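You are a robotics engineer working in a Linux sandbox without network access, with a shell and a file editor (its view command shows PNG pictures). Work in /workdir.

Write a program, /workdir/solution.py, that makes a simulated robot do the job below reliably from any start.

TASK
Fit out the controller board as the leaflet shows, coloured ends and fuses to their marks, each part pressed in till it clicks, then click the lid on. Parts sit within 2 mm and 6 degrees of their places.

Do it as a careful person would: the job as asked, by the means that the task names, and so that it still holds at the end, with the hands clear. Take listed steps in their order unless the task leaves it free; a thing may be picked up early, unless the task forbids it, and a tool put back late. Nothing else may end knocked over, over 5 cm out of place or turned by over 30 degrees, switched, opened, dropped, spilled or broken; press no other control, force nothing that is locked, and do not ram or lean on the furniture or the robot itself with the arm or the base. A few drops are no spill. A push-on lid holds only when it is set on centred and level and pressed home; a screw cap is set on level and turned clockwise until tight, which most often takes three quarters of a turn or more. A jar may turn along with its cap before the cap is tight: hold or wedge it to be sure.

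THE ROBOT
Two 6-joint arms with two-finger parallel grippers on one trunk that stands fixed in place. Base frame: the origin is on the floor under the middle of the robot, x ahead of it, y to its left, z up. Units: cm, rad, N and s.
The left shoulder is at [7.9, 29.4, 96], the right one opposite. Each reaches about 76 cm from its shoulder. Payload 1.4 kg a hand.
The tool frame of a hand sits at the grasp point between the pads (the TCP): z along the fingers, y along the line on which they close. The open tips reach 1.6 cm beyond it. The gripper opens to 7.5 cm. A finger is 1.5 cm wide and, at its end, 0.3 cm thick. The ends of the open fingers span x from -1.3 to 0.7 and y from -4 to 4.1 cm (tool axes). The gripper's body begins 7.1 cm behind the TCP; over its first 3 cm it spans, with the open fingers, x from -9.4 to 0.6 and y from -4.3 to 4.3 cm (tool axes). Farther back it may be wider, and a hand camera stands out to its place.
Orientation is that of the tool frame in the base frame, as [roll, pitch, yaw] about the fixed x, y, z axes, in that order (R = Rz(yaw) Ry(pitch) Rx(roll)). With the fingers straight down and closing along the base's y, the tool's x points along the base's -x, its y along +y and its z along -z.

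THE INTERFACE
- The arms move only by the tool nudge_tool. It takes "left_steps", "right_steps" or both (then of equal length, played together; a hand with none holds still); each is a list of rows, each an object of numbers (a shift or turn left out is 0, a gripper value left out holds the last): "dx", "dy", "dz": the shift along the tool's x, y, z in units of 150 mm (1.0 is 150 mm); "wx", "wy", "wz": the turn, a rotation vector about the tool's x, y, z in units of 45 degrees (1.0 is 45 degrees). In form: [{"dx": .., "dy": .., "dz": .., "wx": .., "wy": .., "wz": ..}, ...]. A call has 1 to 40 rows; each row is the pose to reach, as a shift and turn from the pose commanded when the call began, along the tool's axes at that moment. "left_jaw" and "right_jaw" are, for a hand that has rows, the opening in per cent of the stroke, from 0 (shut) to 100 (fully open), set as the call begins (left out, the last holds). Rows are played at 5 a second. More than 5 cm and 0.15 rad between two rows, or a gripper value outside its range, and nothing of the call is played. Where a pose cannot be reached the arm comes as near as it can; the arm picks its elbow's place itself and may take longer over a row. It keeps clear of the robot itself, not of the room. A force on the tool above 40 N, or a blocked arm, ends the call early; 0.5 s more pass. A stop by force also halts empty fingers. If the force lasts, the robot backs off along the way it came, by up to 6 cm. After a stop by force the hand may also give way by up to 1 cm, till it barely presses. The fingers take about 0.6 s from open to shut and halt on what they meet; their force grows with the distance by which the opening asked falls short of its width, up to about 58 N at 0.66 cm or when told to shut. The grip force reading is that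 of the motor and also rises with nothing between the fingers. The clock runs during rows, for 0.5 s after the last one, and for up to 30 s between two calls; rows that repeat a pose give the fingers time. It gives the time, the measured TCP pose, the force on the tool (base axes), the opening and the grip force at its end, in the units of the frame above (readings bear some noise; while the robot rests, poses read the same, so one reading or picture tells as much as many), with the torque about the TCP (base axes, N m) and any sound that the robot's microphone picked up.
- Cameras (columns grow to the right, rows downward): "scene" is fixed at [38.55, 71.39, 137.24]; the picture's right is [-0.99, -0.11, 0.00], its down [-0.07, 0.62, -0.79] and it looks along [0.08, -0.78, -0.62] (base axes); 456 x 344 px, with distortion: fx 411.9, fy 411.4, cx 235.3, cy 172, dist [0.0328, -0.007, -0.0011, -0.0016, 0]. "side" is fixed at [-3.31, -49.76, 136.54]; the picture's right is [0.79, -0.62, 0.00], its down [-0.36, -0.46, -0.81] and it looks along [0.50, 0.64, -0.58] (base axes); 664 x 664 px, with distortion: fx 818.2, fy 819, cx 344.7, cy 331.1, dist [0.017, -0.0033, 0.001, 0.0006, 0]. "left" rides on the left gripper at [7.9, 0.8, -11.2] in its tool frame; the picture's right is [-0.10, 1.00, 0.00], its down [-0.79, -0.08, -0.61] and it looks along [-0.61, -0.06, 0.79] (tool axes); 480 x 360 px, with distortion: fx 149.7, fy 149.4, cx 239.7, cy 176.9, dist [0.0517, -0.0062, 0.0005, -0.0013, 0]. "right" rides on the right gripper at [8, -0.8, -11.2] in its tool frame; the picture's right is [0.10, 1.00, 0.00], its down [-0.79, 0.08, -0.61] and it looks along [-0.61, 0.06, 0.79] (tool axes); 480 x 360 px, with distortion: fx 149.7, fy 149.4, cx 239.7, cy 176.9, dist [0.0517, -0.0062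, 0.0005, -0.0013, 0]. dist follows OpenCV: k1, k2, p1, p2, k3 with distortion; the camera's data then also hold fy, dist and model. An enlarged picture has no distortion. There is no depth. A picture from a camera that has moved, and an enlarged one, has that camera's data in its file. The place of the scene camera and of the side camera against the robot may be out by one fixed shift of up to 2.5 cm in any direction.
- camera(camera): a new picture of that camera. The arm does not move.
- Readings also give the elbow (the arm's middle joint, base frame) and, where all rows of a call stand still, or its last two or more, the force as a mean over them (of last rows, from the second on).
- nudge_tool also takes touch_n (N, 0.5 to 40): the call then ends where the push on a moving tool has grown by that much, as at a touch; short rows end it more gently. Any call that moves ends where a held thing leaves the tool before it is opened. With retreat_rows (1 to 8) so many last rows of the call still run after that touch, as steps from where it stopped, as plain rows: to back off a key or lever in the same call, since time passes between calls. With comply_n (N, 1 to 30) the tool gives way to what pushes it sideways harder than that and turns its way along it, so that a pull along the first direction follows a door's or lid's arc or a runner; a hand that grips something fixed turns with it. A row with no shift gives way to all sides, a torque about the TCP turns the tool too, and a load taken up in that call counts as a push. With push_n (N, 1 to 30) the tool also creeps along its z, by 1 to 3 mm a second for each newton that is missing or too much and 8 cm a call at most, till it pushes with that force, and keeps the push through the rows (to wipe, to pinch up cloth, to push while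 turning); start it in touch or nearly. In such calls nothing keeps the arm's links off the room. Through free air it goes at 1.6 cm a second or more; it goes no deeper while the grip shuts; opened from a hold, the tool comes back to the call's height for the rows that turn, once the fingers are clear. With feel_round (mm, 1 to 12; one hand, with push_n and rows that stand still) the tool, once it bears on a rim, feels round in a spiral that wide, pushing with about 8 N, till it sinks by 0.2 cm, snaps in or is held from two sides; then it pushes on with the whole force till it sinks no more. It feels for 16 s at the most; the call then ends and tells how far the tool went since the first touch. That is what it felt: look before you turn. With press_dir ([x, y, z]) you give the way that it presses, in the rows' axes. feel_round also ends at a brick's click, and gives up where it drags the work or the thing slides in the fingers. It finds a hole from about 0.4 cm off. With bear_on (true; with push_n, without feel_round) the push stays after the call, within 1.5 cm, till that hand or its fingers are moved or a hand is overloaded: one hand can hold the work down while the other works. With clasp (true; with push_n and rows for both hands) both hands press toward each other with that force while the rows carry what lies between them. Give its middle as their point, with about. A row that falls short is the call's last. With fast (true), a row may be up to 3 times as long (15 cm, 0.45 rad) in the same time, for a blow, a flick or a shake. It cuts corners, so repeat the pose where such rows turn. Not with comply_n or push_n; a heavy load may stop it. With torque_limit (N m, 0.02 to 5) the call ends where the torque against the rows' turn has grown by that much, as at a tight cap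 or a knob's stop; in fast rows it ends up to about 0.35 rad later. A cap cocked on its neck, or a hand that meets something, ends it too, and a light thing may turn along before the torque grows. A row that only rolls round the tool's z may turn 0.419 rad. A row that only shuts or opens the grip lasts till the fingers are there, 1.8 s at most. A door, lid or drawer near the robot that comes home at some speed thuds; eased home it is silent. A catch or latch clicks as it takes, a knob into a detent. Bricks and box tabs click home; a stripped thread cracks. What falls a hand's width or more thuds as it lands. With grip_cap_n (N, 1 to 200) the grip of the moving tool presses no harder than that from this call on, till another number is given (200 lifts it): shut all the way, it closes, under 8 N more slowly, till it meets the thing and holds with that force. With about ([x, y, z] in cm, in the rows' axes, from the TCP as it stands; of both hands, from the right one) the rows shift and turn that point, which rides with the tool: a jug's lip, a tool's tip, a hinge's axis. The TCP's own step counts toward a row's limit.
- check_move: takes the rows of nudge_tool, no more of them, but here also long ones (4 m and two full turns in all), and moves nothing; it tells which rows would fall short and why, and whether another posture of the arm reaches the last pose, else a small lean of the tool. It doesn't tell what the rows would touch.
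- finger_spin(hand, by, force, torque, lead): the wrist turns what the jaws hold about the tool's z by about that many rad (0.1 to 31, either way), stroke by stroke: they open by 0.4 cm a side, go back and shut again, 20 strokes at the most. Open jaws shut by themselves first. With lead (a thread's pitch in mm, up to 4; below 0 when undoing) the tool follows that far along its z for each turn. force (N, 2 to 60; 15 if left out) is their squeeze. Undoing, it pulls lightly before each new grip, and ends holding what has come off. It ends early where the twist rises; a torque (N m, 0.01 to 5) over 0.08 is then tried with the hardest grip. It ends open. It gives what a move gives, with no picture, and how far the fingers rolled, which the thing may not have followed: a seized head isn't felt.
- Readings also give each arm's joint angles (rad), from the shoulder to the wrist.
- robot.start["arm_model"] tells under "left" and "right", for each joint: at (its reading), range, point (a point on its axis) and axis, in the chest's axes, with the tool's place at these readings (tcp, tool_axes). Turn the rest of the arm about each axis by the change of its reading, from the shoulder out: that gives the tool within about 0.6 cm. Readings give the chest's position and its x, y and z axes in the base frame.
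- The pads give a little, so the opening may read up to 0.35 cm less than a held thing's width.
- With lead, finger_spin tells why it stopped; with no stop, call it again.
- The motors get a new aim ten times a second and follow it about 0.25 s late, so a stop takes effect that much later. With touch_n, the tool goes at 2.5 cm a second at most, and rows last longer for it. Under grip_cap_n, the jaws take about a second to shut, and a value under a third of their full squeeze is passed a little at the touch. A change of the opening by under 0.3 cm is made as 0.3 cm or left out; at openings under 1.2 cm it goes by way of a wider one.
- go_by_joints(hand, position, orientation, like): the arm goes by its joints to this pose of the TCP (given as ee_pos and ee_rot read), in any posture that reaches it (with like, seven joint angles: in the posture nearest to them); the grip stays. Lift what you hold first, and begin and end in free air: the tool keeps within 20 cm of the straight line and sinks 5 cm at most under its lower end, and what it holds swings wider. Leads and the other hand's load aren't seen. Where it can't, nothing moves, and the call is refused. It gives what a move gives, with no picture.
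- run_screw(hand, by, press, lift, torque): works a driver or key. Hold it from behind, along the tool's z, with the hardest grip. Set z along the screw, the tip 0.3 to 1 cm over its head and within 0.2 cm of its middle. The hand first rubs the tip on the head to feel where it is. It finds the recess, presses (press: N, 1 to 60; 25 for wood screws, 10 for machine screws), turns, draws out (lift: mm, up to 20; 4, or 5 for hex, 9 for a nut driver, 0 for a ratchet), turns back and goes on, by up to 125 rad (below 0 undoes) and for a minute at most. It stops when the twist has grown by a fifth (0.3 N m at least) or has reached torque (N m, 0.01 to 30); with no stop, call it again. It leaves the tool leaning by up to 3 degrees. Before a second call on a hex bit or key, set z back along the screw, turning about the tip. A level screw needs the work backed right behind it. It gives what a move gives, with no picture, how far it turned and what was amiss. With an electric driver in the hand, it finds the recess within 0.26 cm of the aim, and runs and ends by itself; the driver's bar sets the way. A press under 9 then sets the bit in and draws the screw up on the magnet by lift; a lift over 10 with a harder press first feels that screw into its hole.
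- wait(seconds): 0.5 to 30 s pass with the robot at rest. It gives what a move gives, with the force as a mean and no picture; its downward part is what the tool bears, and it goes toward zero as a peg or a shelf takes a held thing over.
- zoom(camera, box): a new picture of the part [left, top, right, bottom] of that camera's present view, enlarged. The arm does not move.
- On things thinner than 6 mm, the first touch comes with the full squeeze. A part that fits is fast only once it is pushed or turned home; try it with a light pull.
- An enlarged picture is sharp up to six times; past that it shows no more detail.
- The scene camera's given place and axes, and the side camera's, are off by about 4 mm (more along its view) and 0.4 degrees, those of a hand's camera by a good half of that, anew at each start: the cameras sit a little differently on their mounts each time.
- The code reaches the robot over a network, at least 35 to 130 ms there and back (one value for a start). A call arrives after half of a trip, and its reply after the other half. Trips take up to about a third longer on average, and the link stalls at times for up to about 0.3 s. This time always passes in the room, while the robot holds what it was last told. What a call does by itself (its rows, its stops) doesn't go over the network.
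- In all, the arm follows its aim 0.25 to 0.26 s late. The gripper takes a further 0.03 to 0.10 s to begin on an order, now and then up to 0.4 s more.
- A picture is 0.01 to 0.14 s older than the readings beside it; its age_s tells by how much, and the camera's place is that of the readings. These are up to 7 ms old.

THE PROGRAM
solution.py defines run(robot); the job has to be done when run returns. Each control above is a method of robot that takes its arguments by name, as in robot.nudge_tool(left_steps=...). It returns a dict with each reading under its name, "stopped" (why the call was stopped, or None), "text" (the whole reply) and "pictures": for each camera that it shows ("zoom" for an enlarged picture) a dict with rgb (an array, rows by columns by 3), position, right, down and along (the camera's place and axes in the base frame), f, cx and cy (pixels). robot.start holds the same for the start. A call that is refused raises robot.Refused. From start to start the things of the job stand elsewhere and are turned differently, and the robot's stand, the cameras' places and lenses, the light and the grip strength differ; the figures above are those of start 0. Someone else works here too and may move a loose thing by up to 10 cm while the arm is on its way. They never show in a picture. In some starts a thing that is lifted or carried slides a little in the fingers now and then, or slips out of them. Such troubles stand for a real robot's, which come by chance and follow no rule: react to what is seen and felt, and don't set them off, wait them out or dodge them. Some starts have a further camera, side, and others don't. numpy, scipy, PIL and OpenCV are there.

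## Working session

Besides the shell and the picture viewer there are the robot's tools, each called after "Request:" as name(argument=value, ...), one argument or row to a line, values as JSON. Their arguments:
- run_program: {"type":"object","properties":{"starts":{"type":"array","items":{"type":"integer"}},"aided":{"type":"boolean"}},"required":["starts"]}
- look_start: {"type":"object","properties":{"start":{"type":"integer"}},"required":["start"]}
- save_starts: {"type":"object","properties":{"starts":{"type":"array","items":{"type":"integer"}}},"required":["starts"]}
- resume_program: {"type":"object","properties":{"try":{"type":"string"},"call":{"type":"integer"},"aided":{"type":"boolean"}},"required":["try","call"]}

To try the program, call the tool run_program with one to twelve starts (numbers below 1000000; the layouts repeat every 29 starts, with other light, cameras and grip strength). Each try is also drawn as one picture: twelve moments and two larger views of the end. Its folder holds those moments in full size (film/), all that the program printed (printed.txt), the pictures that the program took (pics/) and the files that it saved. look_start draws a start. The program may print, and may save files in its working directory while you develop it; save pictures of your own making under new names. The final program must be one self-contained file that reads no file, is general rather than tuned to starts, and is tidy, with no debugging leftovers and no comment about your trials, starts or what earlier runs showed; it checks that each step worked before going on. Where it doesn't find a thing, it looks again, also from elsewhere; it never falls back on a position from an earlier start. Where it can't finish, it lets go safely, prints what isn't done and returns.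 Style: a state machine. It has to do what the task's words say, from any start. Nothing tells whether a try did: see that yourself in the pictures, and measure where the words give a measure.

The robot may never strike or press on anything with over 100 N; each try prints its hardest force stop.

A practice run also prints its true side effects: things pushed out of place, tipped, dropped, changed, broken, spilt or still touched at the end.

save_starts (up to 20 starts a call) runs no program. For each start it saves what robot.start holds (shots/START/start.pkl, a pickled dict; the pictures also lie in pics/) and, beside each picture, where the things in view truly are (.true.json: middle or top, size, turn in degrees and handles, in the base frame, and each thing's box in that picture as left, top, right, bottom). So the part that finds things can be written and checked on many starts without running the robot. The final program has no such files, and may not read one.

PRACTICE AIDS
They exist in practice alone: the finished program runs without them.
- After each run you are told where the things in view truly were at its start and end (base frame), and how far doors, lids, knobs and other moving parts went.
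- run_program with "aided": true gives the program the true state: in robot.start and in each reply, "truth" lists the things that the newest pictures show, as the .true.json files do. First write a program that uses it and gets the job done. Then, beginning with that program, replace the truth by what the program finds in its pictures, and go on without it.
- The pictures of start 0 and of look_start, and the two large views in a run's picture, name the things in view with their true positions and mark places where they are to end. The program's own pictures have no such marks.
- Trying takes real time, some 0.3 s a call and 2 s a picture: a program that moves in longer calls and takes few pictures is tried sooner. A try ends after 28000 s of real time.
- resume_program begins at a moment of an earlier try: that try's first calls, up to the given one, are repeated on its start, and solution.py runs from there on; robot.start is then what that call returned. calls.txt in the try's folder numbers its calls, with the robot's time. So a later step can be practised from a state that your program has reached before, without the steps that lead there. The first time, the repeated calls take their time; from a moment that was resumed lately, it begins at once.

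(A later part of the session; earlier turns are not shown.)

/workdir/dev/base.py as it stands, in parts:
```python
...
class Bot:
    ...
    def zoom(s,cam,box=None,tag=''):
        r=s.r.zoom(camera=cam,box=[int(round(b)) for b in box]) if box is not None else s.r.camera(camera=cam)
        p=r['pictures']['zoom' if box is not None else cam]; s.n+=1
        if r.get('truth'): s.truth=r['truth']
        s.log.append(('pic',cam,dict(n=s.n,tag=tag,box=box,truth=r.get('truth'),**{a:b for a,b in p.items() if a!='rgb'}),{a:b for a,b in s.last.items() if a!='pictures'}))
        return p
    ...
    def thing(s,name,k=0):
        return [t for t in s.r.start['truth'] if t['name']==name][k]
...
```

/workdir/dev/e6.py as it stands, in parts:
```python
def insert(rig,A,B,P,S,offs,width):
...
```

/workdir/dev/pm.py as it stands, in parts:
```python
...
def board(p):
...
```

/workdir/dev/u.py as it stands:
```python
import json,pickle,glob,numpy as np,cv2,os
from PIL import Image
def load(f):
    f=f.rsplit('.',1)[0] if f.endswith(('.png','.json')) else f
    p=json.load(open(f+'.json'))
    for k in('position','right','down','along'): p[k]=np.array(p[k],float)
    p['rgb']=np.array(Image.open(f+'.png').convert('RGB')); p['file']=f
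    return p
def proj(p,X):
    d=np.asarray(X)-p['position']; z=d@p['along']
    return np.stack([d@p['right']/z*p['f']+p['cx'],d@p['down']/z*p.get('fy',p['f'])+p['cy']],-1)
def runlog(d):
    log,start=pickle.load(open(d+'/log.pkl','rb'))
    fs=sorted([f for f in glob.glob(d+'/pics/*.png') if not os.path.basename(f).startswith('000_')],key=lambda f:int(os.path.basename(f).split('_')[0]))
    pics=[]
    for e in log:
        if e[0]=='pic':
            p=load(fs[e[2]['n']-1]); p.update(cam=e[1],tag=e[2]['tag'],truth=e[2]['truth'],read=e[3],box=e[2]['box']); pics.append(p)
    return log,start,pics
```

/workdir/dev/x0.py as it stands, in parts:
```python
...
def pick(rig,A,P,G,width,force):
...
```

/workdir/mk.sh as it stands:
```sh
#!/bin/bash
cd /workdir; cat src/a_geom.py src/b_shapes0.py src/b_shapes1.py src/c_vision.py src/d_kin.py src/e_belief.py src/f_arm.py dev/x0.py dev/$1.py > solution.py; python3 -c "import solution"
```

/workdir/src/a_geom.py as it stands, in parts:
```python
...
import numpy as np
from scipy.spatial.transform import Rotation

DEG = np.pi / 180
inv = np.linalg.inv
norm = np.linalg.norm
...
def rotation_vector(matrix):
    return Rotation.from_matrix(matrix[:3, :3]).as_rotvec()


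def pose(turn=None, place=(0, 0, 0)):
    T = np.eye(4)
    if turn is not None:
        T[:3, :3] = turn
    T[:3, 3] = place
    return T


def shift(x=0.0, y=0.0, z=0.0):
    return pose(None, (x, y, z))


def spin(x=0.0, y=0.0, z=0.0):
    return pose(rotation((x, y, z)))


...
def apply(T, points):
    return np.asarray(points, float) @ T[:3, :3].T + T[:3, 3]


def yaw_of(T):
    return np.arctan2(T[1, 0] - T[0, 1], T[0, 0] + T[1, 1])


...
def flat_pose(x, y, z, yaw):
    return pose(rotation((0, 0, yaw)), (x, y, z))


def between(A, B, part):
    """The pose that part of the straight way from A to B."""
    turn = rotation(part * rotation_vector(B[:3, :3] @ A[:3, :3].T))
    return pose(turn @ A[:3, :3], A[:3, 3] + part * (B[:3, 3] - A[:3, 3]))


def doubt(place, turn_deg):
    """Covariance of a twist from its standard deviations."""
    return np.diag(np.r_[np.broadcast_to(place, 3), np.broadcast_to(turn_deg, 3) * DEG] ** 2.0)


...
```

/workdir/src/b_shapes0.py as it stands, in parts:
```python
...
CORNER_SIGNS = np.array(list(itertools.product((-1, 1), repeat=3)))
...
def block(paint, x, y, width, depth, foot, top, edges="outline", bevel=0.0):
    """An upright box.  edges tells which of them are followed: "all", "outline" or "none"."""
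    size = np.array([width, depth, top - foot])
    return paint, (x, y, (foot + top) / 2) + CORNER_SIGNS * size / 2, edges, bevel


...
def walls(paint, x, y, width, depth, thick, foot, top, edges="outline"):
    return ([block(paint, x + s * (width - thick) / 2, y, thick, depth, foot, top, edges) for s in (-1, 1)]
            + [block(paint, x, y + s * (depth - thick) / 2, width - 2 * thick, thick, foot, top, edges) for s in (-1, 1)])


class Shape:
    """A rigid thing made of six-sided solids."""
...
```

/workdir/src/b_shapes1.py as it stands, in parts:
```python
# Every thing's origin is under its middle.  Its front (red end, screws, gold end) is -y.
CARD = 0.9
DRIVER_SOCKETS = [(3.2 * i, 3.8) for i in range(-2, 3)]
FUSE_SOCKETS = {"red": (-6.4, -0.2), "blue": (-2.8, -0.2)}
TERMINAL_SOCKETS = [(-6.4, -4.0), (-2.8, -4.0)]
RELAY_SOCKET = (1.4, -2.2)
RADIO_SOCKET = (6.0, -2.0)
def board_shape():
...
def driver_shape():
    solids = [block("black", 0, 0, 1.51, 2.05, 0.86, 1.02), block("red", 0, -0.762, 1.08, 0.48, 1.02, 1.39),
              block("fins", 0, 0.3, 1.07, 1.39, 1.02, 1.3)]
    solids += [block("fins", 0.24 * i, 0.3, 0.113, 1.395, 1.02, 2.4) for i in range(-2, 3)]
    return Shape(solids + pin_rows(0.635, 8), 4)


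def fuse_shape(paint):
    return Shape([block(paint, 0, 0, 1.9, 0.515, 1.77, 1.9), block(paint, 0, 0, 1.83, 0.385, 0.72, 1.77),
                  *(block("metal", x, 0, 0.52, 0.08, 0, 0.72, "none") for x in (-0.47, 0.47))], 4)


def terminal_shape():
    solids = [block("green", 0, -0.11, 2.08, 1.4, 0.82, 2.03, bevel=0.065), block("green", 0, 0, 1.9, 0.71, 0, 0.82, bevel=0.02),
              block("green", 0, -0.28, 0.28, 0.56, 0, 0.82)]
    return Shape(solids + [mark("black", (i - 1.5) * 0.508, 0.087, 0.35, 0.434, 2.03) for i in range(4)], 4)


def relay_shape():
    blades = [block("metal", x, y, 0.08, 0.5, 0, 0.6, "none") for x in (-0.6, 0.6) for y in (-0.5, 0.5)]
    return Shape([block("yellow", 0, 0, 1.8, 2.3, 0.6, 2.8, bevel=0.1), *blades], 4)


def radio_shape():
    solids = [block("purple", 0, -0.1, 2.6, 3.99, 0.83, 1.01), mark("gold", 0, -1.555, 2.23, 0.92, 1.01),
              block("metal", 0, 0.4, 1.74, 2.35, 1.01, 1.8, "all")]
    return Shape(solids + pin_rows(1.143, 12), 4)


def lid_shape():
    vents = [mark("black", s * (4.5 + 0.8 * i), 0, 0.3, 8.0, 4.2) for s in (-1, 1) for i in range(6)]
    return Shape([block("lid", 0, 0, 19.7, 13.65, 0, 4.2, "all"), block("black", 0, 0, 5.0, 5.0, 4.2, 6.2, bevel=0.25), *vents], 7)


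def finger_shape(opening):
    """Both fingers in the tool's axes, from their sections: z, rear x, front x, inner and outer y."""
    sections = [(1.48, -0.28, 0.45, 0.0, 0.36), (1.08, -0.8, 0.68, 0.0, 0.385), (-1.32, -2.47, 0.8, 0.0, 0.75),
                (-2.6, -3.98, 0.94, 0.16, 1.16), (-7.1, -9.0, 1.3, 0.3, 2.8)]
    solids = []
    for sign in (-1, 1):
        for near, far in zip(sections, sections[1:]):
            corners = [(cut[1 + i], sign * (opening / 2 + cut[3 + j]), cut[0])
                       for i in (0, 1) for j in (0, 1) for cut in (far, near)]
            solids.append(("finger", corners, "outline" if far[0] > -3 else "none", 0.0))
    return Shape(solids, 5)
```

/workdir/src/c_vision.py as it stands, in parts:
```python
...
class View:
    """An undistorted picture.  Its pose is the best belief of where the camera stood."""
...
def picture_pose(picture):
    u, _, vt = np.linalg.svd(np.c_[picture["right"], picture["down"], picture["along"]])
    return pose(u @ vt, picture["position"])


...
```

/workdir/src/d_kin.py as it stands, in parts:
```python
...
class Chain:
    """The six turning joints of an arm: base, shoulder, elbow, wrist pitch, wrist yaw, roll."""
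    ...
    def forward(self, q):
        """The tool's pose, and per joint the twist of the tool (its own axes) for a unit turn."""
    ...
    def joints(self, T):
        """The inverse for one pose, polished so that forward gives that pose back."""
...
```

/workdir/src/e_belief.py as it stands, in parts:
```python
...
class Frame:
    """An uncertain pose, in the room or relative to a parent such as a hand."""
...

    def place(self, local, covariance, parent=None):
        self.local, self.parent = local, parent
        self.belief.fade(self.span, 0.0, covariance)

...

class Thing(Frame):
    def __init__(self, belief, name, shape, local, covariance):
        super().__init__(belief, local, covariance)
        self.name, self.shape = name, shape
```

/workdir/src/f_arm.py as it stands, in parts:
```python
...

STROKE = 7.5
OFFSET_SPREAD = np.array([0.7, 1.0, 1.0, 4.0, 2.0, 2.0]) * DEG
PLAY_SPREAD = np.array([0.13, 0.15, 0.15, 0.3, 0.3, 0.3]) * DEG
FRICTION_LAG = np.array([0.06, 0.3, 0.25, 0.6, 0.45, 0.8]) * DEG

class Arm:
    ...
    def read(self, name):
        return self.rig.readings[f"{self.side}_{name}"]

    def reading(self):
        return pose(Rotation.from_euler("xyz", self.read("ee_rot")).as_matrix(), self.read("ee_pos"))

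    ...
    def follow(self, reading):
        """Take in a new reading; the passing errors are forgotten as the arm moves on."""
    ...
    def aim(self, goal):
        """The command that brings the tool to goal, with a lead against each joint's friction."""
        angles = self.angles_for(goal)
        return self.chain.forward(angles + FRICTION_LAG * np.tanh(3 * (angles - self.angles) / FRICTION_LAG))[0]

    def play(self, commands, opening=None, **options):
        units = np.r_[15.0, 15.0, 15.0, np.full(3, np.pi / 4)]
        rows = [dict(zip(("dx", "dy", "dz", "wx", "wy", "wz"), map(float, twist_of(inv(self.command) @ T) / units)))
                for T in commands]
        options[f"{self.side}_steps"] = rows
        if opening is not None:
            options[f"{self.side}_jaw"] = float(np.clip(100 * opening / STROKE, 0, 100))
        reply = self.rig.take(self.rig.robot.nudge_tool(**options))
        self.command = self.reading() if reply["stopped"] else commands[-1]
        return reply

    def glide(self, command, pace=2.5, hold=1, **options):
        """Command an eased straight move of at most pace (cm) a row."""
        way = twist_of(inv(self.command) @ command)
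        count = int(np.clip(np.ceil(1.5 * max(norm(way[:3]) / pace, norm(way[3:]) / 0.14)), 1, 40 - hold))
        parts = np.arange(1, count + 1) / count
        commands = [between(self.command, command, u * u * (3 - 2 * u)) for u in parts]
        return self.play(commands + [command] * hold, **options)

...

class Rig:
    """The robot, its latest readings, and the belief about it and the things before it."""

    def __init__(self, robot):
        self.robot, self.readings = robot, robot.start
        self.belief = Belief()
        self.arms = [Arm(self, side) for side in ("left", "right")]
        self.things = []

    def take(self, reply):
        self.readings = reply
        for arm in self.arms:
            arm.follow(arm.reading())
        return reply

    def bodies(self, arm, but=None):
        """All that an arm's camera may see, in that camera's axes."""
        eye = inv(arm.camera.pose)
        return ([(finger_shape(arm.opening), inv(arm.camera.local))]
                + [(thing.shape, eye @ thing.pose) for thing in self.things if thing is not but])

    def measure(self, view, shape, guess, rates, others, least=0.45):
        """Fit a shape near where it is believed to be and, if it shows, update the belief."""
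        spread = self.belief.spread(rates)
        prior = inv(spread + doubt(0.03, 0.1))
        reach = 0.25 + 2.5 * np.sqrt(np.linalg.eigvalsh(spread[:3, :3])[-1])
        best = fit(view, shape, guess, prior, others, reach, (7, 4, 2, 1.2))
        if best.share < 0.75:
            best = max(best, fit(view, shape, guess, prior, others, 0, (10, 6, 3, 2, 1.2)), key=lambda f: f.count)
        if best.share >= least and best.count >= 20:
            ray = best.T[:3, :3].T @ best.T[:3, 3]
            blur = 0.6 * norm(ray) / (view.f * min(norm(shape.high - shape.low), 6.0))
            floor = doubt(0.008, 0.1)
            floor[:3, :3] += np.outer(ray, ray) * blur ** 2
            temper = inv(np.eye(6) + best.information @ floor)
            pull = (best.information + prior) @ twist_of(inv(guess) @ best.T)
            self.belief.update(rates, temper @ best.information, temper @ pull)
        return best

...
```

View /workdir/runs/010_start13/film.png

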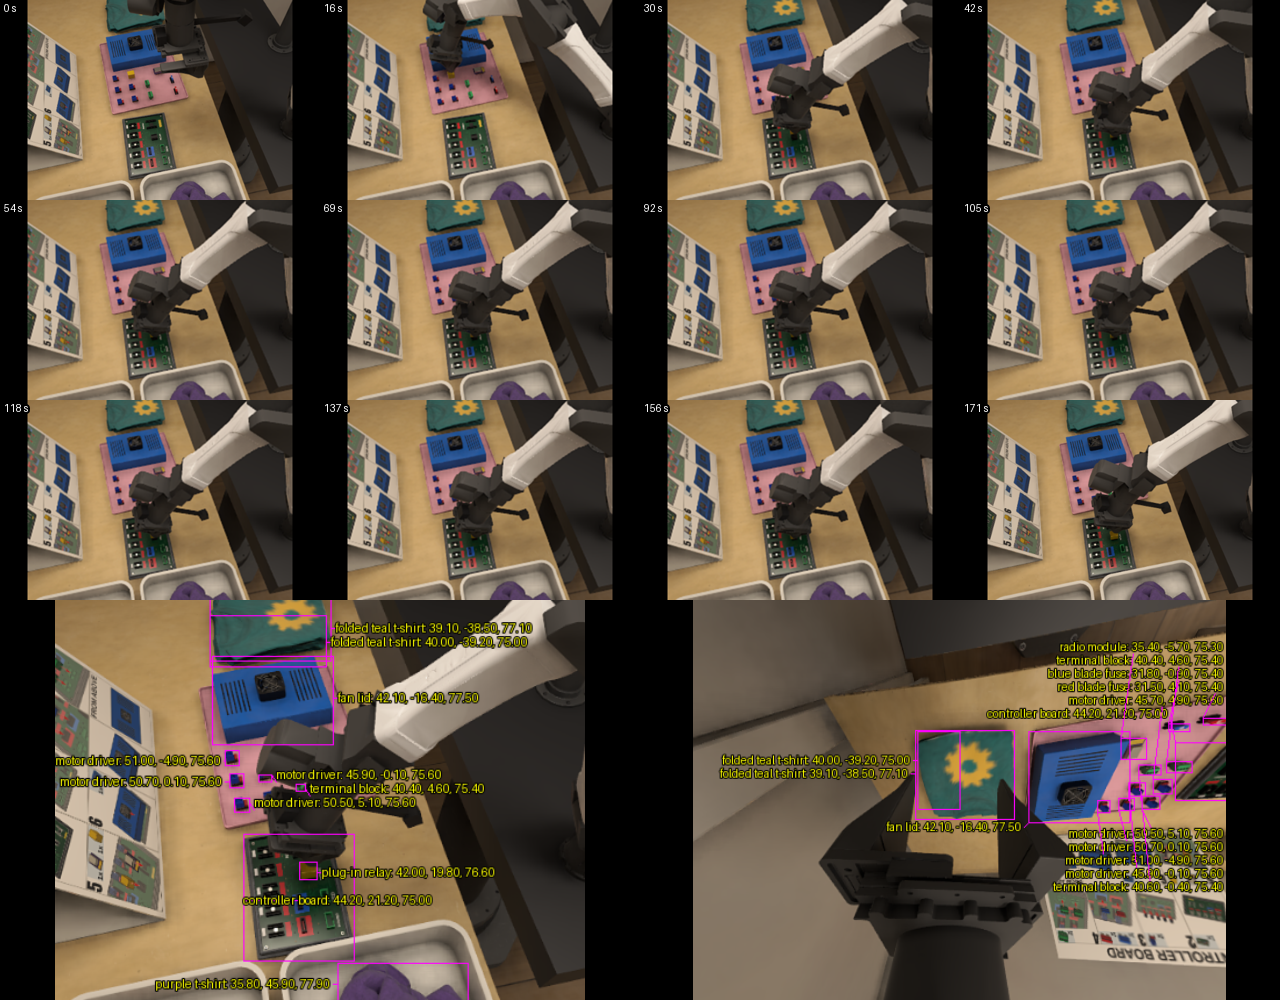

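```bash
cd /workdir && python3 - <<'EOF'
import sys; sys.path.insert(0,'dev')
from u import *
p=load('shots/6/pics/000_scene')
ray=lambda u,v:p['along']+p['right']*(u-p['cx'])/p['f']+p['down']*(v-p['cy'])/p['f']
hit=lambda u,v:p['position']+ray(u,v)*(74-p['position'][2])/ray(u,v)[2]
a,b=hit(73,228),hit(236,149); d=(b-a)/np.linalg.norm(b-a); r=ray(176,28)
t=((b-p['position'])@d)/(r@d); c=p['position']+t*r
print(a,b,c,c-b)
EOF
cat > src/g_plan.py <<'EOF'
# ----------------------------------------------------------------------------- planning

DOWN = pose(np.diag([-1.0, 1.0, -1.0]))
PINCH = np.array([-0.05, 0.0, 0.85])
PAD = 0.75
BARRED = 100.0
HAND_BALLS = np.array([(x, y, -7.6, 0.5) for x in (-8.9, -4.4, 0.1) for y in (-3.8, 0, 3.8)]
                      + [(8.8, 0, -12.2, 2.3), (-4.4, 0, -16.6, 5.0), (-4.4, 0, -24.0, 5.5)])
FINGER_POINTS = np.array([(-0.8, 0.2, 1.6), (0.7, 0.2, 1.6), (-1.3, 0.5, 0.4), (0.7, 0.5, 0.4), (-2.5, 0.75, -1.3),
                          (-0.8, 0.75, -1.3), (0.8, 0.75, -1.3), (-4.0, 1.2, -2.6), (0.9, 1.2, -2.6), (-6.5, 2.0, -4.8)])


def hand(pinch, heading, lean):
    """The tool's pose with its pads at a point, its fingers leaning from straight down toward heading."""
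    return shift(*pinch) @ spin(z=heading) @ spin(y=-lean) @ DOWN @ shift(*-PINCH)


class Grasp:
    """A way to hold a part: the tool's pose in the part's axes, and the width between the pads."""

    def __init__(self, heading, lean, middle, floor, width, cost):
        self.lean, self.width = lean, width
        self.tool = hand((0, middle, floor + PAD * (abs(np.sin(lean)) + np.cos(lean))), heading, lean)
        self.cost = cost + ((lean - 12 * DEG) / (22 * DEG)) ** 2


class Kind:
    """A sort of part.  Its holds, across x and across y, give the y of the pads' middle,
    the lowest that they may reach, the width there and a cost."""

    def __init__(self, name, shape, holds, mouth, seat, two_way=False, stands=True):
        self.name, self.shape, self.mouth, self.seat, self.stands = name, shape, mouth, seat, stands
        self.turns = [np.eye(4), spin(z=np.pi)] if two_way else [np.eye(4)]
        self.grasps = [Grasp(heading * DEG, lean * DEG, *holds[heading % 180 == 0])
                       for heading in (0, 90, 180, 270) for lean in range(-25, 46, 5)]


DRIVER = Kind("motor driver", driver_shape(), [(0.25, 1.3, 1.0, 0), (0, 0.9, 1.94, 1)], 1.75, 1.17)
FUSES = {paint: Kind(f"{paint} fuse", fuse_shape(paint), [(0, 0.95, 1.8, 3), (0, 0.95, 0.43, 0)], 1.75, 1.17, True, False)
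         for paint in FUSE_SOCKETS}
TERMINAL = Kind("terminal block", terminal_shape(), [(-0.05, 1.15, 1.98, 0), (0, 1.15, 1.32, 0)], 1.9, 1.05)
RELAY = Kind("relay", relay_shape(), [(0, 1.1, 1.73, 0), (0, 1.1, 2.23, 0)], 1.78, 1.17, True)
RADIO = Kind("radio module", radio_shape(), [(0.15, 1.15, 1.69, 0), (0.4, 1.15, 2.3, 0.5)], 1.72, 1.14)
LID = Kind("lid", lid_shape(), [(0, 4.6, 4.9, 0), (0, 4.6, 4.9, 0)], 1.55, 0.7, True)


def box_gap(points, thing):
    """How far points lie outside the box around a thing."""
    local = apply(inv(thing.pose), points)
    beyond = np.maximum(thing.shape.low - local, local - thing.shape.high)
    return norm(np.maximum(beyond, 0), axis=-1) + np.minimum(beyond.max(-1), 0)


def shortfall(room, ample, least):
    """A cost that is 0 with ample room, grows as it shrinks, and bars less than the least."""
    part = np.maximum((ample - room) / (ample - least), 0)
    return 4 * part ** 2 + BARRED * (part > 1)


class Planner:
    """Weighs the arms' ways to hold a part at given poses, for reach and for room around the hand."""

    def __init__(self, arms, level, grounds, obstacles):
        self.arms, self.level, self.grounds, self.obstacles = arms, level, grounds, obstacles

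    def outside_gap(self, points):
        """The distance to what may stand around the tray and the board: low beside, tall behind."""
        aside = np.inf
        for ground in self.grounds:
            corners = apply(ground.pose, ground.shape.corners[0])
            low, high = corners.min(0), corners.max(0)
            sideways = np.maximum(np.maximum(low[1] - points[..., 1], points[..., 1] - high[1]), 0)
            aside = np.minimum(aside, sideways)
        height = points[..., 2] - self.level
        behind = np.min([box_gap(points * (1, 1, 0) + (0, 0, self.level + 0.3), g) for g in self.grounds], 0)
        behind = behind * (aside < 3) * (points[..., 0] > self.grounds[0].pose[0, 3] + 8)
        return np.minimum(np.maximum(3 - aside, height - 7.5), 0.87 * (2 - behind) + 0.5 * height)

    def room_cost(self, tools, openings):
        fingers = FINGER_POINTS + openings[:, None, None] * np.array([0, 0.5, 0])
        local = np.concatenate([fingers, fingers * (1, -1, 1), np.tile(HAND_BALLS[:, :3], (len(tools), 1, 1))], 1)
        points = local @ tools[:, :3, :3].transpose(0, 2, 1) + tools[:, None, :3, 3]
        gaps = np.min([points[..., 2] - self.level - 0.3] + [box_gap(points, thing) for thing in self.obstacles], 0)
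        count, radii = 2 * len(FINGER_POINTS), HAND_BALLS[:, 3]
        return (shortfall(gaps[:, :count].min(1), 0.4, 0.0) + shortfall((gaps[:, count:] - radii).min(1), 2.0, 0.4)
                + shortfall((self.outside_gap(points[:, count:]) - radii).min(1), 2.0, -0.5))

    def costs(self, places, grasps):
        """The cost per place, arm and grasp."""
        tools = np.array(places)[:, None] @ np.array([grasp.tool for grasp in grasps])
        slack = np.stack([np.minimum(arm.chain.slack(tools), arm.chain.slack(shift(z=3.0) @ tools) + 0.3)
                          for arm in self.arms], 1)
        cost = shortfall(slack, 3.5, 0.7)
        place, grasp = np.nonzero((cost < BARRED).any(1))
        if len(place):
            openings = np.array([g.width + 1.0 for g in grasps])
            cost[place, :, grasp] += self.room_cost(tools[place, grasp], openings[grasp])[:, None]
        return cost


EOF
cat > v/t15.py <<'EOF'
import pickle,time
exec(''.join(open(f'/workdir/src/{n}.py').read() for n in('a_geom','b_shapes0','b_shapes1','c_vision','d_kin','e_belief','g_plan')))
from types import SimpleNamespace as NS
L=pickle.load(open('dev/layouts.pkl','rb'))
K={'motor driver':DRIVER,'red blade fuse':FUSES['red'],'blue blade fuse':FUSES['blue'],'terminal block':TERMINAL,'plug-in relay':RELAY,'radio module':RADIO,'fan lid':LID}
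JOBS=[(DRIVER,DRIVER_SOCKETS),(FUSES['red'],[FUSE_SOCKETS['red']]),(FUSES['blue'],[FUSE_SOCKETS['blue']]),(TERMINAL,TERMINAL_SOCKETS),(RELAY,[RELAY_SOCKET]),(RADIO,[RADIO_SOCKET]),(LID,[(0,0)])]
tp=lambda t:flat_pose(*t['centre'][:2],t['foot_top_z'][0],t['yaw']*DEG)
for s in range(29):
    st=pickle.load(open(f'shots/{s}/start.pkl','rb')); arms=[NS(chain=Chain(st,h)) for h in('left','right')]
    parts=[NS(kind=K[t['name']],shape=K[t['name']].shape,pose=tp(t),done=False) for t in L[s] if t['name'] in K]
    B=[NS(shape=board_shape(),pose=tp(t)) for t in L[s] if t['name']=='controller board'][0]
    lid=[p for p in parts if p.kind is LID][0]
    T=NS(shape=Shape([block('pink',0,0,32.5,26,0,.4)]),pose=lid.pose@shift(0,8.3,-.4)@spin(z=-np.pi/2))
    out=[]
    for kind,socks in JOBS:
        socks=list(socks)
        while socks:
            best=None
            for p in parts:
                if p.kind is not kind or p.done: continue
                pl=Planner(arms,74,[T,B],[q for q in parts if q is not p])
                c0=pl.costs([p.pose],kind.grasps)[0]+[g.cost for g in kind.grasps]
                goals=[(so,B.pose@shift(*so,kind.seat)@t) for so in socks for t in kind.turns]
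                c1=pl.costs([g for _,g in goals],kind.grasps); c=c0+c1
                i=np.unravel_index(c.argmin(),c.shape)
                if best is None or c[i]<best[0]: best=(c[i],p,goals[i[0]],i,c0.min(),(c1[i[0]]+[g.cost for g in kind.grasps]).min())
            c,p,(so,g),i,a,b=best; p.done=True; p.pose=g; socks.remove(so)
            out.append('%s%d/%-3d%2.0f'%('LR'[i[1]],i[2]//15,round(kind.grasps[i[2]].lean/DEG),c) if c<BARRED else '(%2.0f+%2.0f) '%(min(a,99),min(b,99)))
    print('%2d %4d'%(s,yaw_of(B.pose)/DEG),' '.join(out))
EOF
python3 v/t15.py
```

```text
[68.70371283 12.59529453 74.        ] [ 47.05102329 -21.1599457   74.        ] [ 65.66043808 -33.0971702   95.98747861] [ 18.60941479 -11.9372245   21.98747861]
 0    0 L1/20  0 L1/25  1 L0/40  5 L0/45  6 ( 2+ 3)  L0/10  0 L0/10  0 L0/10  0 L0/15  0 L0/35  5 L0/30  3 L3/45 12
 1   35 L0/20  2 L0/30  4 L0/40  6 ( 2+ 0)  ( 1+ 0)  L0/10  0 L0/10  0 L0/10  0 L0/15  0 L1/35  3 L0/15  1 R0/40  4
 2  -21 L1/10  0 L1/15  0 L1/20  0 L1/25  1 L1/35  3 L0/10  0 L0/10  0 L0/10  0 L0/10  0 L1/20  1 L1/10  0 L3/35  3
 3  -87 L1/25  1 R1/25  2 R1/35  3 L1/35  4 R1/40  4 L0/10  0 L0/10  0 L0/15  0 L0/20  1 R1/25  1 R1/15  0 R1/35  1
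 4  -76 L1/15  0 L1/25  1 L1/25  1 L1/35  3 R1/40  4 L0/10  0 L0/10  0 L0/10  0 L0/15  0 L1/35  3 L1/15  0 R1/40  5
 5  168 ( 1+ 1)  ( 2+ 0)  ( 2+ 1)  ( 0+ 3)  ( 1+ 3)  L0/35  3 L0/25  2 ( 0+ 1)  ( 0+ 2)  ( 0+ 0)  ( 0+ 0)  ( 0+ 0) 
 6  -90 L1/15  0 L1/20  0 L1/20  1 L1/30  3 R1/40  4 L0/10  0 L0/10  0 L0/10  0 L0/10  0 L1/25  3 L1/10  0 R0/45  4
 7  -87 L1/10  0 L1/20  0 L1/20  0 L1/25  1 L1/35  4 L0/10  0 L0/10  0 L0/10  0 L0/10  0 L1/25  1 L1/10  0 L3/35  4
 8  -99 L1/20  1 L1/30  3 L1/35  3 L1/40  4 R1/45  9 L0/10  0 L0/10  0 L1/10  0 L1/20  0 L1/40  4 L1/20  0 ( 0+ 0) 
 9 -175 L1/15  0 L1/20  0 L1/20  0 R2/20  1 R2/20  2 L0/10  0 L0/10  0 L1/10  0 L1/10  0 L0/25  3 L1/15  0 R1/30  1
10   11 L1/20  4 L0/40  5 ( 2+ 0)  ( 2+ 0)  ( 2+ 0)  L0/10  0 L0/10  0 L0/10  0 L0/20  0 L0/45  6 L0/20  1 ( 0+ 0) 
11 -174 R2/20  1 R2/25  3 ( 0+ 0)  ( 1+ 2)  ( 0+ 0)  L0/20  0 L0/20  0 L1/20  1 L1/30  6 ( 0+ 0)  R2/25  5 R0/40  4
12  -92 L1/15  0 L1/20  0 L1/20  0 R1/25  2 R1/40  4 L0/10  0 L0/10  0 L0/10  0 L0/10  0 R2/25  2 L1/10  0 R0/35  1
13  -91 L1/10  0 L1/15  0 L1/15  0 L1/20  0 L1/30  3 L0/10  0 L0/10  0 L0/10  0 L0/10  0 L1/20  0 L1/10  0 L3/35  1
14  -88 L1/15  0 L1/20  0 L1/20  1 L1/30  3 L1/40  4 L0/10  0 L0/10  0 L0/10  0 L0/10  0 L1/25  2 L1/10  0 L3/45  4
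15  -90 L1/25  2 L1/35  4 L1/40  4 R1/45  4 R1/45  8 L0/10  0 L0/10  0 L1/15  0 L1/25  1 R1/45  5 L1/25  1 R0/45  7
16 -171 L1/25  1 L1/30  4 L1/30  5 ( 1+ 0)  ( 2+ 1)  L0/15  0 L0/10  0 L1/15  0 L1/20  0 L0/45  7 L1/20  1 R0/45  8
17 -171 L1/20  0 L1/25  1 L1/25  2 L1/30  6 ( 1+ 0)  L0/15  0 L0/10  0 L1/10  0 L1/15  0 L1/30  4 L1/15  0 L3/45  9
18  -92 L1/10  0 L1/15  0 L1/20  0 L1/25  1 L1/35  3 L0/10  0 L0/10  0 L0/10  0 L0/10  0 L1/20  0 L1/10  0 L3/35  2
19  -25 L1/20  0 L1/25  1 L1/25  2 L1/40  4 L1/40  8 L0/10  0 L0/10  0 L0/10  0 L1/15  0 L1/35  3 L0/15  1 L3/45  7
20 -175 L1/20  0 L1/25  2 L1/30  3 ( 2+ 2)  ( 1+ 3)  L0/25  2 L0/20  0 L1/20  2 ( 0+ 1)  L1/30  5 L1/15  0 L3/45 11
21  177 L1/10  0 L1/15  0 L1/20  0 L1/25  1 L1/30  4 L0/15  0 L0/10  0 L1/10  0 L1/10  0 L1/20  0 L1/10  0 L3/35  2
22  178 L1/20  1 L1/30  3 L1/30  4 ( 2+ 0)  ( 1+ 1)  L0/20  0 L0/15  0 L1/10  0 L1/20  3 L0/40  8 L1/20  0 ( 0+ 0) 
23   97 L0/15  2 L0/20  6 L2/-5  6 ( 2+ 0)  ( 1+ 0)  L0/10  0 L0/10  0 L0/0   1 L0/5   5 L1/30  3 L0/10  1 L3/45  5
24  -89 L1/15  0 L1/20  0 L1/25  1 L1/30  3 L1/40  4 L0/10  0 L0/10  0 L0/10  0 L0/10  0 L1/25  3 L1/10  0 L3/45  5
25   16 L0/45  7 ( 0+ 0)  ( 2+ 0)  ( 1+ 0)  ( 0+ 1)  L0/10  0 L0/20  0 L0/25  2 L0/40  4 ( 0+ 0)  L0/35  7 R0/45  4
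26 -161 L1/20  1 R2/10  1 R2/10  1 R2/20  1 R2/20  3 L0/10  0 L0/10  0 L1/15  0 L1/20  0 R2/20  1 R2/15  1 R0/25  0
27  -91 L1/20  0 L1/25  2 L1/25  2 L1/40  4 R1/40  5 L0/10  0 L0/10  0 L0/10  0 L1/15  0 L1/35  4 L1/15  0 R0/45  6
28    3 L1/15  0 L1/25  1 L1/25  1 L0/40  5 ( 2+ 0)  L0/10  0 L0/10  0 L0/10  0 L0/15  0 L0/35  3 L0/15  1 L3/45  9
```

```bash
cd /workdir && python3 - <<'EOF'
import re
p='src/e_belief.py'; s=open(p).read()
s=s.replace('''class Thing(Frame):
    def __init__(self, belief, name, shape, local, covariance):
        super().__init__(belief, local, covariance)
        self.name, self.shape = name, shape
''','''class Thing(Frame):
    """A frame with a shape.  It has no parent while its whereabouts are unknown."""

    def __init__(self, belief, shape, kind=None):
        super().__init__(belief, np.eye(4), doubt(1, 1))
        self.shape, self.kind = shape, kind

    @property
    def middle(self):
        return apply(self.pose, (self.shape.low + self.shape.high) / 2)

    def corners(self, margin=0.0):
        size = self.shape.high - self.shape.low
        return apply(self.pose, self.shape.low + size / 2 + CORNER_SIGNS * (size / 2 + margin))
''')
s=s.replace("def place(self, local, covariance, parent=None):\n        self.local, self.parent = local, parent","def place(self, parent, local, covariance):\n        self.parent, self.local = parent, local")
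open(p,'w').write(s)

p='src/b_shapes1.py'; s=open(p).read()
s=s.replace('''def finger_shape''','''def tray_shape():
    return Shape([block("pink", 0, 0, 32.5, 26.0, 0, TRAY_FLOOR), *walls("pink", 0, 0, 32.5, 26.0, 0.4, TRAY_FLOOR, 1.1)], 8)


def holder_shape():
    return Shape([block("black", 0, y, 2.375, 0.38, -0.1, 0.69) for y in (-0.32, 0.32)], 4)


def finger_shape''').replace("CARD = 0.9\n","CARD = 0.9\nTRAY_FLOOR = 0.4\n")
open(p,'w').write(s)

p='src/f_arm.py'; s=open(p).read()
a=s.index("    def glide("); b=s.index("class Rig")
s=s[:a]+'''    def way(self, start, end, pace):
        """Eased rows, of pace (cm) at most, straight for the pads and within the wrist's range."""
        first, last = self.chain.joints(start), self.chain.joints(end)
        gap = apply(end, PINCH) - apply(start, PINCH)
        knots = [start] + [self.chain.forward(first + u * (last - first))[0] for u in (0.25, 0.5, 0.75)] + [end]
        if abs(last - first).max() < 0.5:
            knots = [start, end]
        turn = max(norm(rotation_vector(inv(A) @ B)) for A, B in zip(knots, knots[1:])) * (len(knots) - 1)
        count = int(1.5 * max(norm(gap) / pace, turn / 0.14)) + 1
        rows = []
        for u in np.arange(1, count + 1) / count:
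            eased = u * u * (3 - 2 * u)
            knot = min(int(eased * (len(knots) - 1)), len(knots) - 2)
            turned = between(knots[knot], knots[knot + 1], eased * (len(knots) - 1) - knot)
            rows.append(pose(turned[:3, :3], apply(start, PINCH) + eased * gap) @ shift(*-PINCH))
        return rows

    def glide(self, *commands, pace=2.5, hold=1, **options):
        """Command straight moves from one pose to the next; False if they were cut short."""
        rows = [row for A, B in zip((self.command, *commands), commands) for row in self.way(A, B, pace)]
        rows += rows[-1:] * hold
        return all(self.play(rows[i:i + 40], **options) for i in range(0, len(rows), 40))

    def move(self, goal, **options):
        return self.glide(self.aim(goal), **options)

    def rise(self, height, **options):
        return self.move(shift(z=height) @ self.pose, pace=1.0, **options)

    def grip(self, opening, rows=4):
        return self.play([self.command] * rows, opening, grip_cap_n=GRIP_FORCE)

    def wiggle(self, command, radius):
        """Go to a command and circle in on it, which frees the joints and a part that binds."""
        circle = [shift(r * np.cos(i * np.pi / 3), r * np.sin(i * np.pi / 3)) @ command
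                  for i, r in enumerate(np.linspace(radius, radius / 4, 14))]
        return self.play(self.way(self.command, command, 0.3) + (circle if radius else []) + [command] * 3)

    def snap(self, points):
        """An enlarged picture from the hand's camera that takes in those points."""
        whole = np.array(self.lens["rgb"].shape[1::-1])
        seen = apply(inv(self.camera.pose), points)
        rays = seen[:, :2] / np.maximum(seen[:, 2:], 1.0)
        squares = np.minimum((rays ** 2).sum(1, keepdims=True), 3.0)
        k1, k2 = self.lens.get("dist", (0, 0))[:2]
        pixels = rays * (1 + k1 * squares + k2 * squares ** 2) * self.lens["f"] + (self.lens["cx"], self.lens["cy"])
        size = np.rint(whole * np.clip((np.ptp(pixels, axis=0) / whole).max(), 1 / 6, 1))
        corner = np.clip(np.rint((pixels.min(0) + pixels.max(0) - size) / 2), 0, whole - size)
        box = [int(v) for v in (*corner, *(corner + size))]
        picture = self.rig.robot.zoom(camera=self.side, box=box)["pictures"]["zoom"]
        self.follow(picture_pose(picture) @ inv(self.given_mount))
        return View(picture, self.camera.pose)


'''+s[b:]
s=s.replace('''        self.command = self.reading() if reply["stopped"] else commands[-1]
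        return reply
''','''        self.command = self.reading() if reply["stopped"] else commands[-1]
        return not reply["stopped"]
''')
s=s.replace("STROKE = 7.5\n","STROKE = 7.5\nGRIP_FORCE = 40\nPINCH = np.array([-0.05, 0.0, 0.85])\n")
s=s.replace('''        self.things = []

    def take(self, reply):
        self.readings = reply
''','''        self.things = []
        self.clicks = 0

    def add(self, shape, kind=None):
        self.things.append(Thing(self.belief, shape, kind))
        return self.things[-1]

    def known(self, *but):
        return [thing for thing in self.things if thing.parent and thing not in but]

    def take(self, reply):
        self.readings = reply
        self.clicks += any(sound in str(reply.get("heard")) for sound in ("snap", "click"))
''')
s=s.replace("for thing in self.things if thing is not but])","for thing in self.known(but)])")
s=s.replace('''        if best.share >= least and best.count >= 20:
            ray''','''        best.found = best.share >= least and best.count >= 20
        if best.found:
            ray''')
open(p,'w').write(s)

p='src/g_plan.py'; s=open(p).read()
s=s.replace("PINCH = np.array([-0.05, 0.0, 0.85])\n","").replace("BARRED = 100.0\n","BARRED = 100.0\nDETOUR = 2.5\n")
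s=s.replace('''for lean in range(-25, 46, 5)]
''','''for lean in range(-25, 51, 5)]
        (x0, y0), (x1, y1) = shape.low[:2], shape.high[:2]
        ends = [(x0, y0, 0), (x1, y0, 0), (x1, y1, 0), (x0, y1, 0)]
        self.rim = np.concatenate([np.linspace(a, b, int(norm(np.subtract(a, b)) / 1.5) + 1, endpoint=False)
                                   for a, b in zip(ends, ends[1:] + ends[:1])])
''')
s=s.replace('''def box_gap''','''LEAFLET = [[(DRIVER, socket) for socket in DRIVER_SOCKETS],
           [(FUSES[paint], socket) for paint, socket in FUSE_SOCKETS.items()],
           [(TERMINAL, socket) for socket in TERMINAL_SOCKETS],
           [(RELAY, RELAY_SOCKET), (RADIO, RADIO_SOCKET)],
           [(LID, (0.0, 0.0))]]


class Slot:
    """A place on the board, and the part that has clicked into it."""

    def __init__(self, kind, socket):
        self.kind, self.part = kind, None
        self.seats = [shift(*socket, kind.seat) @ turn for turn in kind.turns]


class Transfer:
    """One carry of a part to a goal in the axes of its ground: into a slot, or else onto the tray."""

    def __init__(self, cost, part, arm, grasp, ground, goal, slot=None):
        self.cost, self.part, self.arm, self.grasp = cost, part, arm, grasp
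        self.ground, self.goal, self.slot = ground, goal, slot


def box_gap''').replace("1.55, 0.7, True)\n\n\nLEAFLET","1.55, 0.7, True)\nLEAFLET")
s=s[:s.index("class Planner")]+'''class Planner:
    """Weighs the arms' ways to hold and carry a part, for reach and for room around the hand."""

    def __init__(self, rig, board, tray):
        self.rig, self.board, self.tray = rig, board, tray

    def gaps(self, points, part):
        """The distance from points to the table and to all things on it but the part."""
        gaps = [box_gap(points, thing) for thing in self.rig.known(part, self.board, self.tray)]
        return np.min([points[..., 2] - self.tray.pose[2, 3] - TRAY_FLOOR + 0.1, *gaps], 0)

    def hand_room(self, tools, openings, part):
        """The room around the fingers and around the rest of the hand, which also keeps
        above whatever may stand to the left and right of the work."""
        fingers = FINGER_POINTS + np.broadcast_to(openings, len(tools))[:, None, None] * np.array([0, 0.5, 0])
        local = np.concatenate([fingers, fingers * (1, -1, 1), np.tile(HAND_BALLS[:, :3], (len(tools), 1, 1))], 1)
        points = local @ tools[:, :3, :3].transpose(0, 2, 1) + tools[:, None, :3, 3]
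        gaps, count = self.gaps(points, part), 2 * len(FINGER_POINTS)
        work = np.r_[self.board.corners(), self.tray.corners()]
        balls = points[:, count:]
        aside = np.maximum(work[:, 1].min() - balls[..., 1], balls[..., 1] - work[:, 1].max())
        outside = np.maximum(3.0 - aside, balls[..., 2] - work[:, 2].min() - 7.0)
        return gaps[:, :count].min(1), (np.minimum(gaps[:, count:], outside) - HAND_BALLS[:, 3]).min(1)

    def costs(self, part, places, grasps):
        """The cost of holding a part, per place, arm and grasp."""
        tools = np.array(places)[:, None] @ np.array([grasp.tool for grasp in grasps])
        slack = [np.minimum(arm.chain.slack(tools), arm.chain.slack(shift(z=4.0) @ tools) + 0.3) for arm in self.rig.arms]
        cost = shortfall(np.stack(slack, 1), 3.5, 0.7) + np.array([grasp.cost for grasp in grasps]) / 2
        place, grasp = np.nonzero((cost < BARRED).any(1))
        if len(place):
            openings = np.array([g.width + 1.0 for g in grasps])
            fingers, rest = self.hand_room(tools[place, grasp], openings[grasp], part)
            cost[place, :, grasp] += (shortfall(fingers, 0.4, 0.0) + shortfall(rest, 2.0, 0.3))[:, None]
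        return cost

    def spots(self, part):
        """Poses on the tray where a part may be stood, and what their tightness costs."""
        half = self.tray.shape.high[:2] - 0.4
        step = 1.0 if part.kind is LID else 2.0
        spots = np.array([flat_pose(x, y, TRAY_FLOOR, yaw * DEG) for x in np.arange(-14, 14.1, step)
                          for y in np.arange(-11, 11.1, step) for yaw in range(0, 360 // len(part.kind.turns), 30)])
        rims = part.kind.rim @ spots[:, :3, :3].transpose(0, 2, 1) + spots[:, None, :3, 3]
        room = (half - abs(rims[..., :2])).min((1, 2))
        for thing in self.rig.known(part, self.tray):
            room = np.minimum(room, box_gap(apply(self.tray.pose, rims + (0, 0, 0.3)), thing).min(1))
        cost = shortfall(room, 1.8, 0.6) / 2
        return spots[room > 0.6], cost[room > 0.6]

    def transfer(self, part, costs, ground, goals, slot=None):
        goal, arm, grasp = np.unravel_index(costs.argmin(), costs.shape)
        return Transfer(costs.min(), part, self.rig.arms[arm], part.kind.grasps[grasp], ground, goals[goal], slot)

    def plan(self, parts, slots):
        """The next carry toward filling the slots, by way of a spot on the tray where that is easier."""
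        picks = [self.costs(part, [part.pose], part.kind.grasps)[0] for part in parts]
        fits = [self.costs(None, [self.board.pose @ seat for seat in slot.seats], slot.kind.grasps) for slot in slots]
        table = np.array([[min((pick + fit).min(), pick.min() + fit.min() + DETOUR + 1) if part.kind is slot.kind else 1e6
                           for slot, fit in zip(slots, fits)] for part, pick in zip(parts, picks)])
        i, j = min(zip(*linear_sum_assignment(table)), key=lambda pair: table[pair])
        part, slot = parts[i], slots[j]
        best = self.transfer(part, picks[i] + fits[j], self.board, slot.seats, slot)
        if best.cost > picks[i].min() + fits[j].min() + DETOUR:
            spots, tightness = self.spots(part)
            if len(spots):
                stands = self.costs(part, self.tray.pose @ spots, part.kind.grasps)
                onward = (stands + fits[j].min(0)).min((1, 2)) + tightness + DETOUR
                detour = self.transfer(part, picks[i] + stands + onward[:, None, None], self.tray, spots)
                best = min(best, detour, key=lambda transfer: transfer.cost)
        return best if best.cost < BARRED else None


'''
open(p,'w').write(s)
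p='src/a_geom.py'; s=open(p).read()
s=s.replace("from scipy.spatial","from scipy.optimize import linear_sum_assignment\nfrom scipy.spatial"); open(p,'w').write(s)
EOF
cat > v/t15.py <<'EOF'
import pickle,time,sys
exec(''.join(open(f'/workdir/src/{n}.py').read() for n in('a_geom','b_shapes0','b_shapes1','c_vision','d_kin','e_belief','f_arm','g_plan')))
from types import SimpleNamespace as NS
L=pickle.load(open('dev/layouts.pkl','rb'))
K={'motor driver':DRIVER,'red blade fuse':FUSES['red'],'blue blade fuse':FUSES['blue'],'terminal block':TERMINAL,'plug-in relay':RELAY,'radio module':RADIO,'fan lid':LID}
tp=lambda t:flat_pose(*t['centre'][:2],t['foot_top_z'][0],t['yaw']*DEG)
for s in map(int,sys.argv[1:]):
    rig=Rig(NS(start=pickle.load(open(f'shots/{s}/start.pkl','rb')))); W=Frame(rig.belief,np.eye(4),doubt(1,1))
    def add(sh,k,T): t=rig.add(sh,k); t.place(W,T,doubt(1,1)); return t
    parts=[add(K[t['name']].shape,K[t['name']],tp(t)) for t in L[s] if t['name'] in K]
    [add(holder_shape(),None,p.pose) for p in parts if not p.kind.stands]
    B=[add(board_shape(),None,tp(t)) for t in L[s] if t['name']=='controller board'][0]
    lid=[p for p in parts if p.kind is LID][0]
    T=add(tray_shape(),None,lid.pose@shift(0,8.3,-.4)@spin(z=-np.pi/2))
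    out=[]; pl=Planner(rig,B,T); t0=time.time()
    for step in LEAFLET:
        slots=[Slot(*x) for x in step]
        while slots:
            m=pl.plan([p for p in parts if p.parent is not B and p.kind in[x.kind for x in slots]],slots)
            if not m: out.append('FAIL'); break
            m.part.place(m.ground,m.goal,doubt(1,1)); i=m.part.kind.grasps.index(m.grasp)
            out.append('%s%d/%d:%.0f'%(m.arm.side[0].upper(),i//16,round(m.grasp.lean/DEG),m.cost)+('' if m.slot else '>'))
            if m.slot: slots.remove(m.slot)
    print('%2d %4d'%(s,yaw_of(B.pose)/DEG),' '.join(out),'%.0fs'%(time.time()-t0))
EOF
python3 v/t15.py 0 3 5 8 10 11 15 20 22 23 25
```

```text
 0    0 L0/20:1 L1/25:1 L0/30:2 L1/35:2 R1/30:5> L0/25:1 L0/10:0 L0/15:0 L0/10:0 L0/15:0 L0/30:1 L0/35:2 R1/15:3> L0/25:0 1s
 3  -87 L1/25:0 R1/30:1 R1/35:1 L1/35:1 L1/40:2 L0/10:0 L0/10:0 L0/15:0 L0/25:0 R1/20:0 R1/25:0 R1/35:1 0s
 5  168 R1/30:4> L1/25:1 R1/25:3> L1/20:0 R1/25:5> L2/35:2 R1/20:5> L2/30:2 R1/35:7> L2/30:2 L0/25:0 L0/35:1 R2/10:3> L2/25:0 R1/15:4> L2/35:1 R1/10:3> L1/20:0 R1/15:3> L0/20:0 R0/10:5> L0/40:2 6s
 8  -99 L1/25:0 L1/30:1 L1/35:1 L1/40:2 R1/20:3> L1/15:0 L0/10:0 L0/10:0 L0/15:0 L1/20:0 L1/25:0 L1/40:2 R0/10:3> L3/30:1 1s
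10   11 L0/35:2 L0/40:3 R1/30:3> L3/10:0 L1/35:4> L3/10:0 L1/40:4> L3/10:0 L0/10:0 L0/10:0 L0/15:0 L0/20:0 L0/20:1 R1/20:3> L0/10:0 R0/10:3> L3/30:1 3s
11 -174 R2/20:1 R2/25:2 R1/25:3> L1/15:0 R1/20:3> L1/20:0 R1/20:4> L2/25:2 L0/20:0 L0/20:0 L1/25:0 R1/10:3> L1/15:0 R1/10:3> L0/15:0 R1/10:3> L1/20:0 R0/45:2 5s
15  -90 L1/30:1 L1/40:2 L1/40:2 L1/45:3 R1/40:3 L0/10:0 L0/10:0 L0/20:0 L1/25:0 L1/25:0 R1/15:3> L0/10:0 R0/10:4> L3/35:1 2s
20 -175 L1/20:0 L1/25:1 L1/30:2 R1/25:4> L2/25:2 L1/40:6> L2/30:2 L0/20:0 L0/30:1 L1/25:2 R2/10:3> L2/25:0 L1/15:0 L0/40:2 R0/10:3> L3/25:1 3s
22  178 L1/25:0 L1/30:2 L1/30:3 R1/30:3> L1/10:0 R1/25:4> L2/25:1 L0/15:0 L0/20:0 L1/15:0 R2/10:3> L2/20:0 L1/25:0 L0/45:2 R0/10:3> L3/30:1 3s
23   97 L0/15:2 R1/25:3> L3/10:0 L1/25:3> L3/10:0 R1/25:3> L3/10:0 L1/35:4> L3/10:0 L0/10:0 L0/10:0 L0/0:1 R1/10:3> L3/10:0 L0/10:1 L1/30:1 L3/45:3 4s
25   16 R1/15:3> L3/20:0 R1/20:3> L3/20:0 R1/25:3> L3/20:0 R1/20:4> L3/20:0 R1/30:4> L0/20:1 L0/10:0 L0/20:0 L0/30:1 L0/40:2 L0/35:2 R1/10:3> L0/20:0 R0/45:2 4s
```

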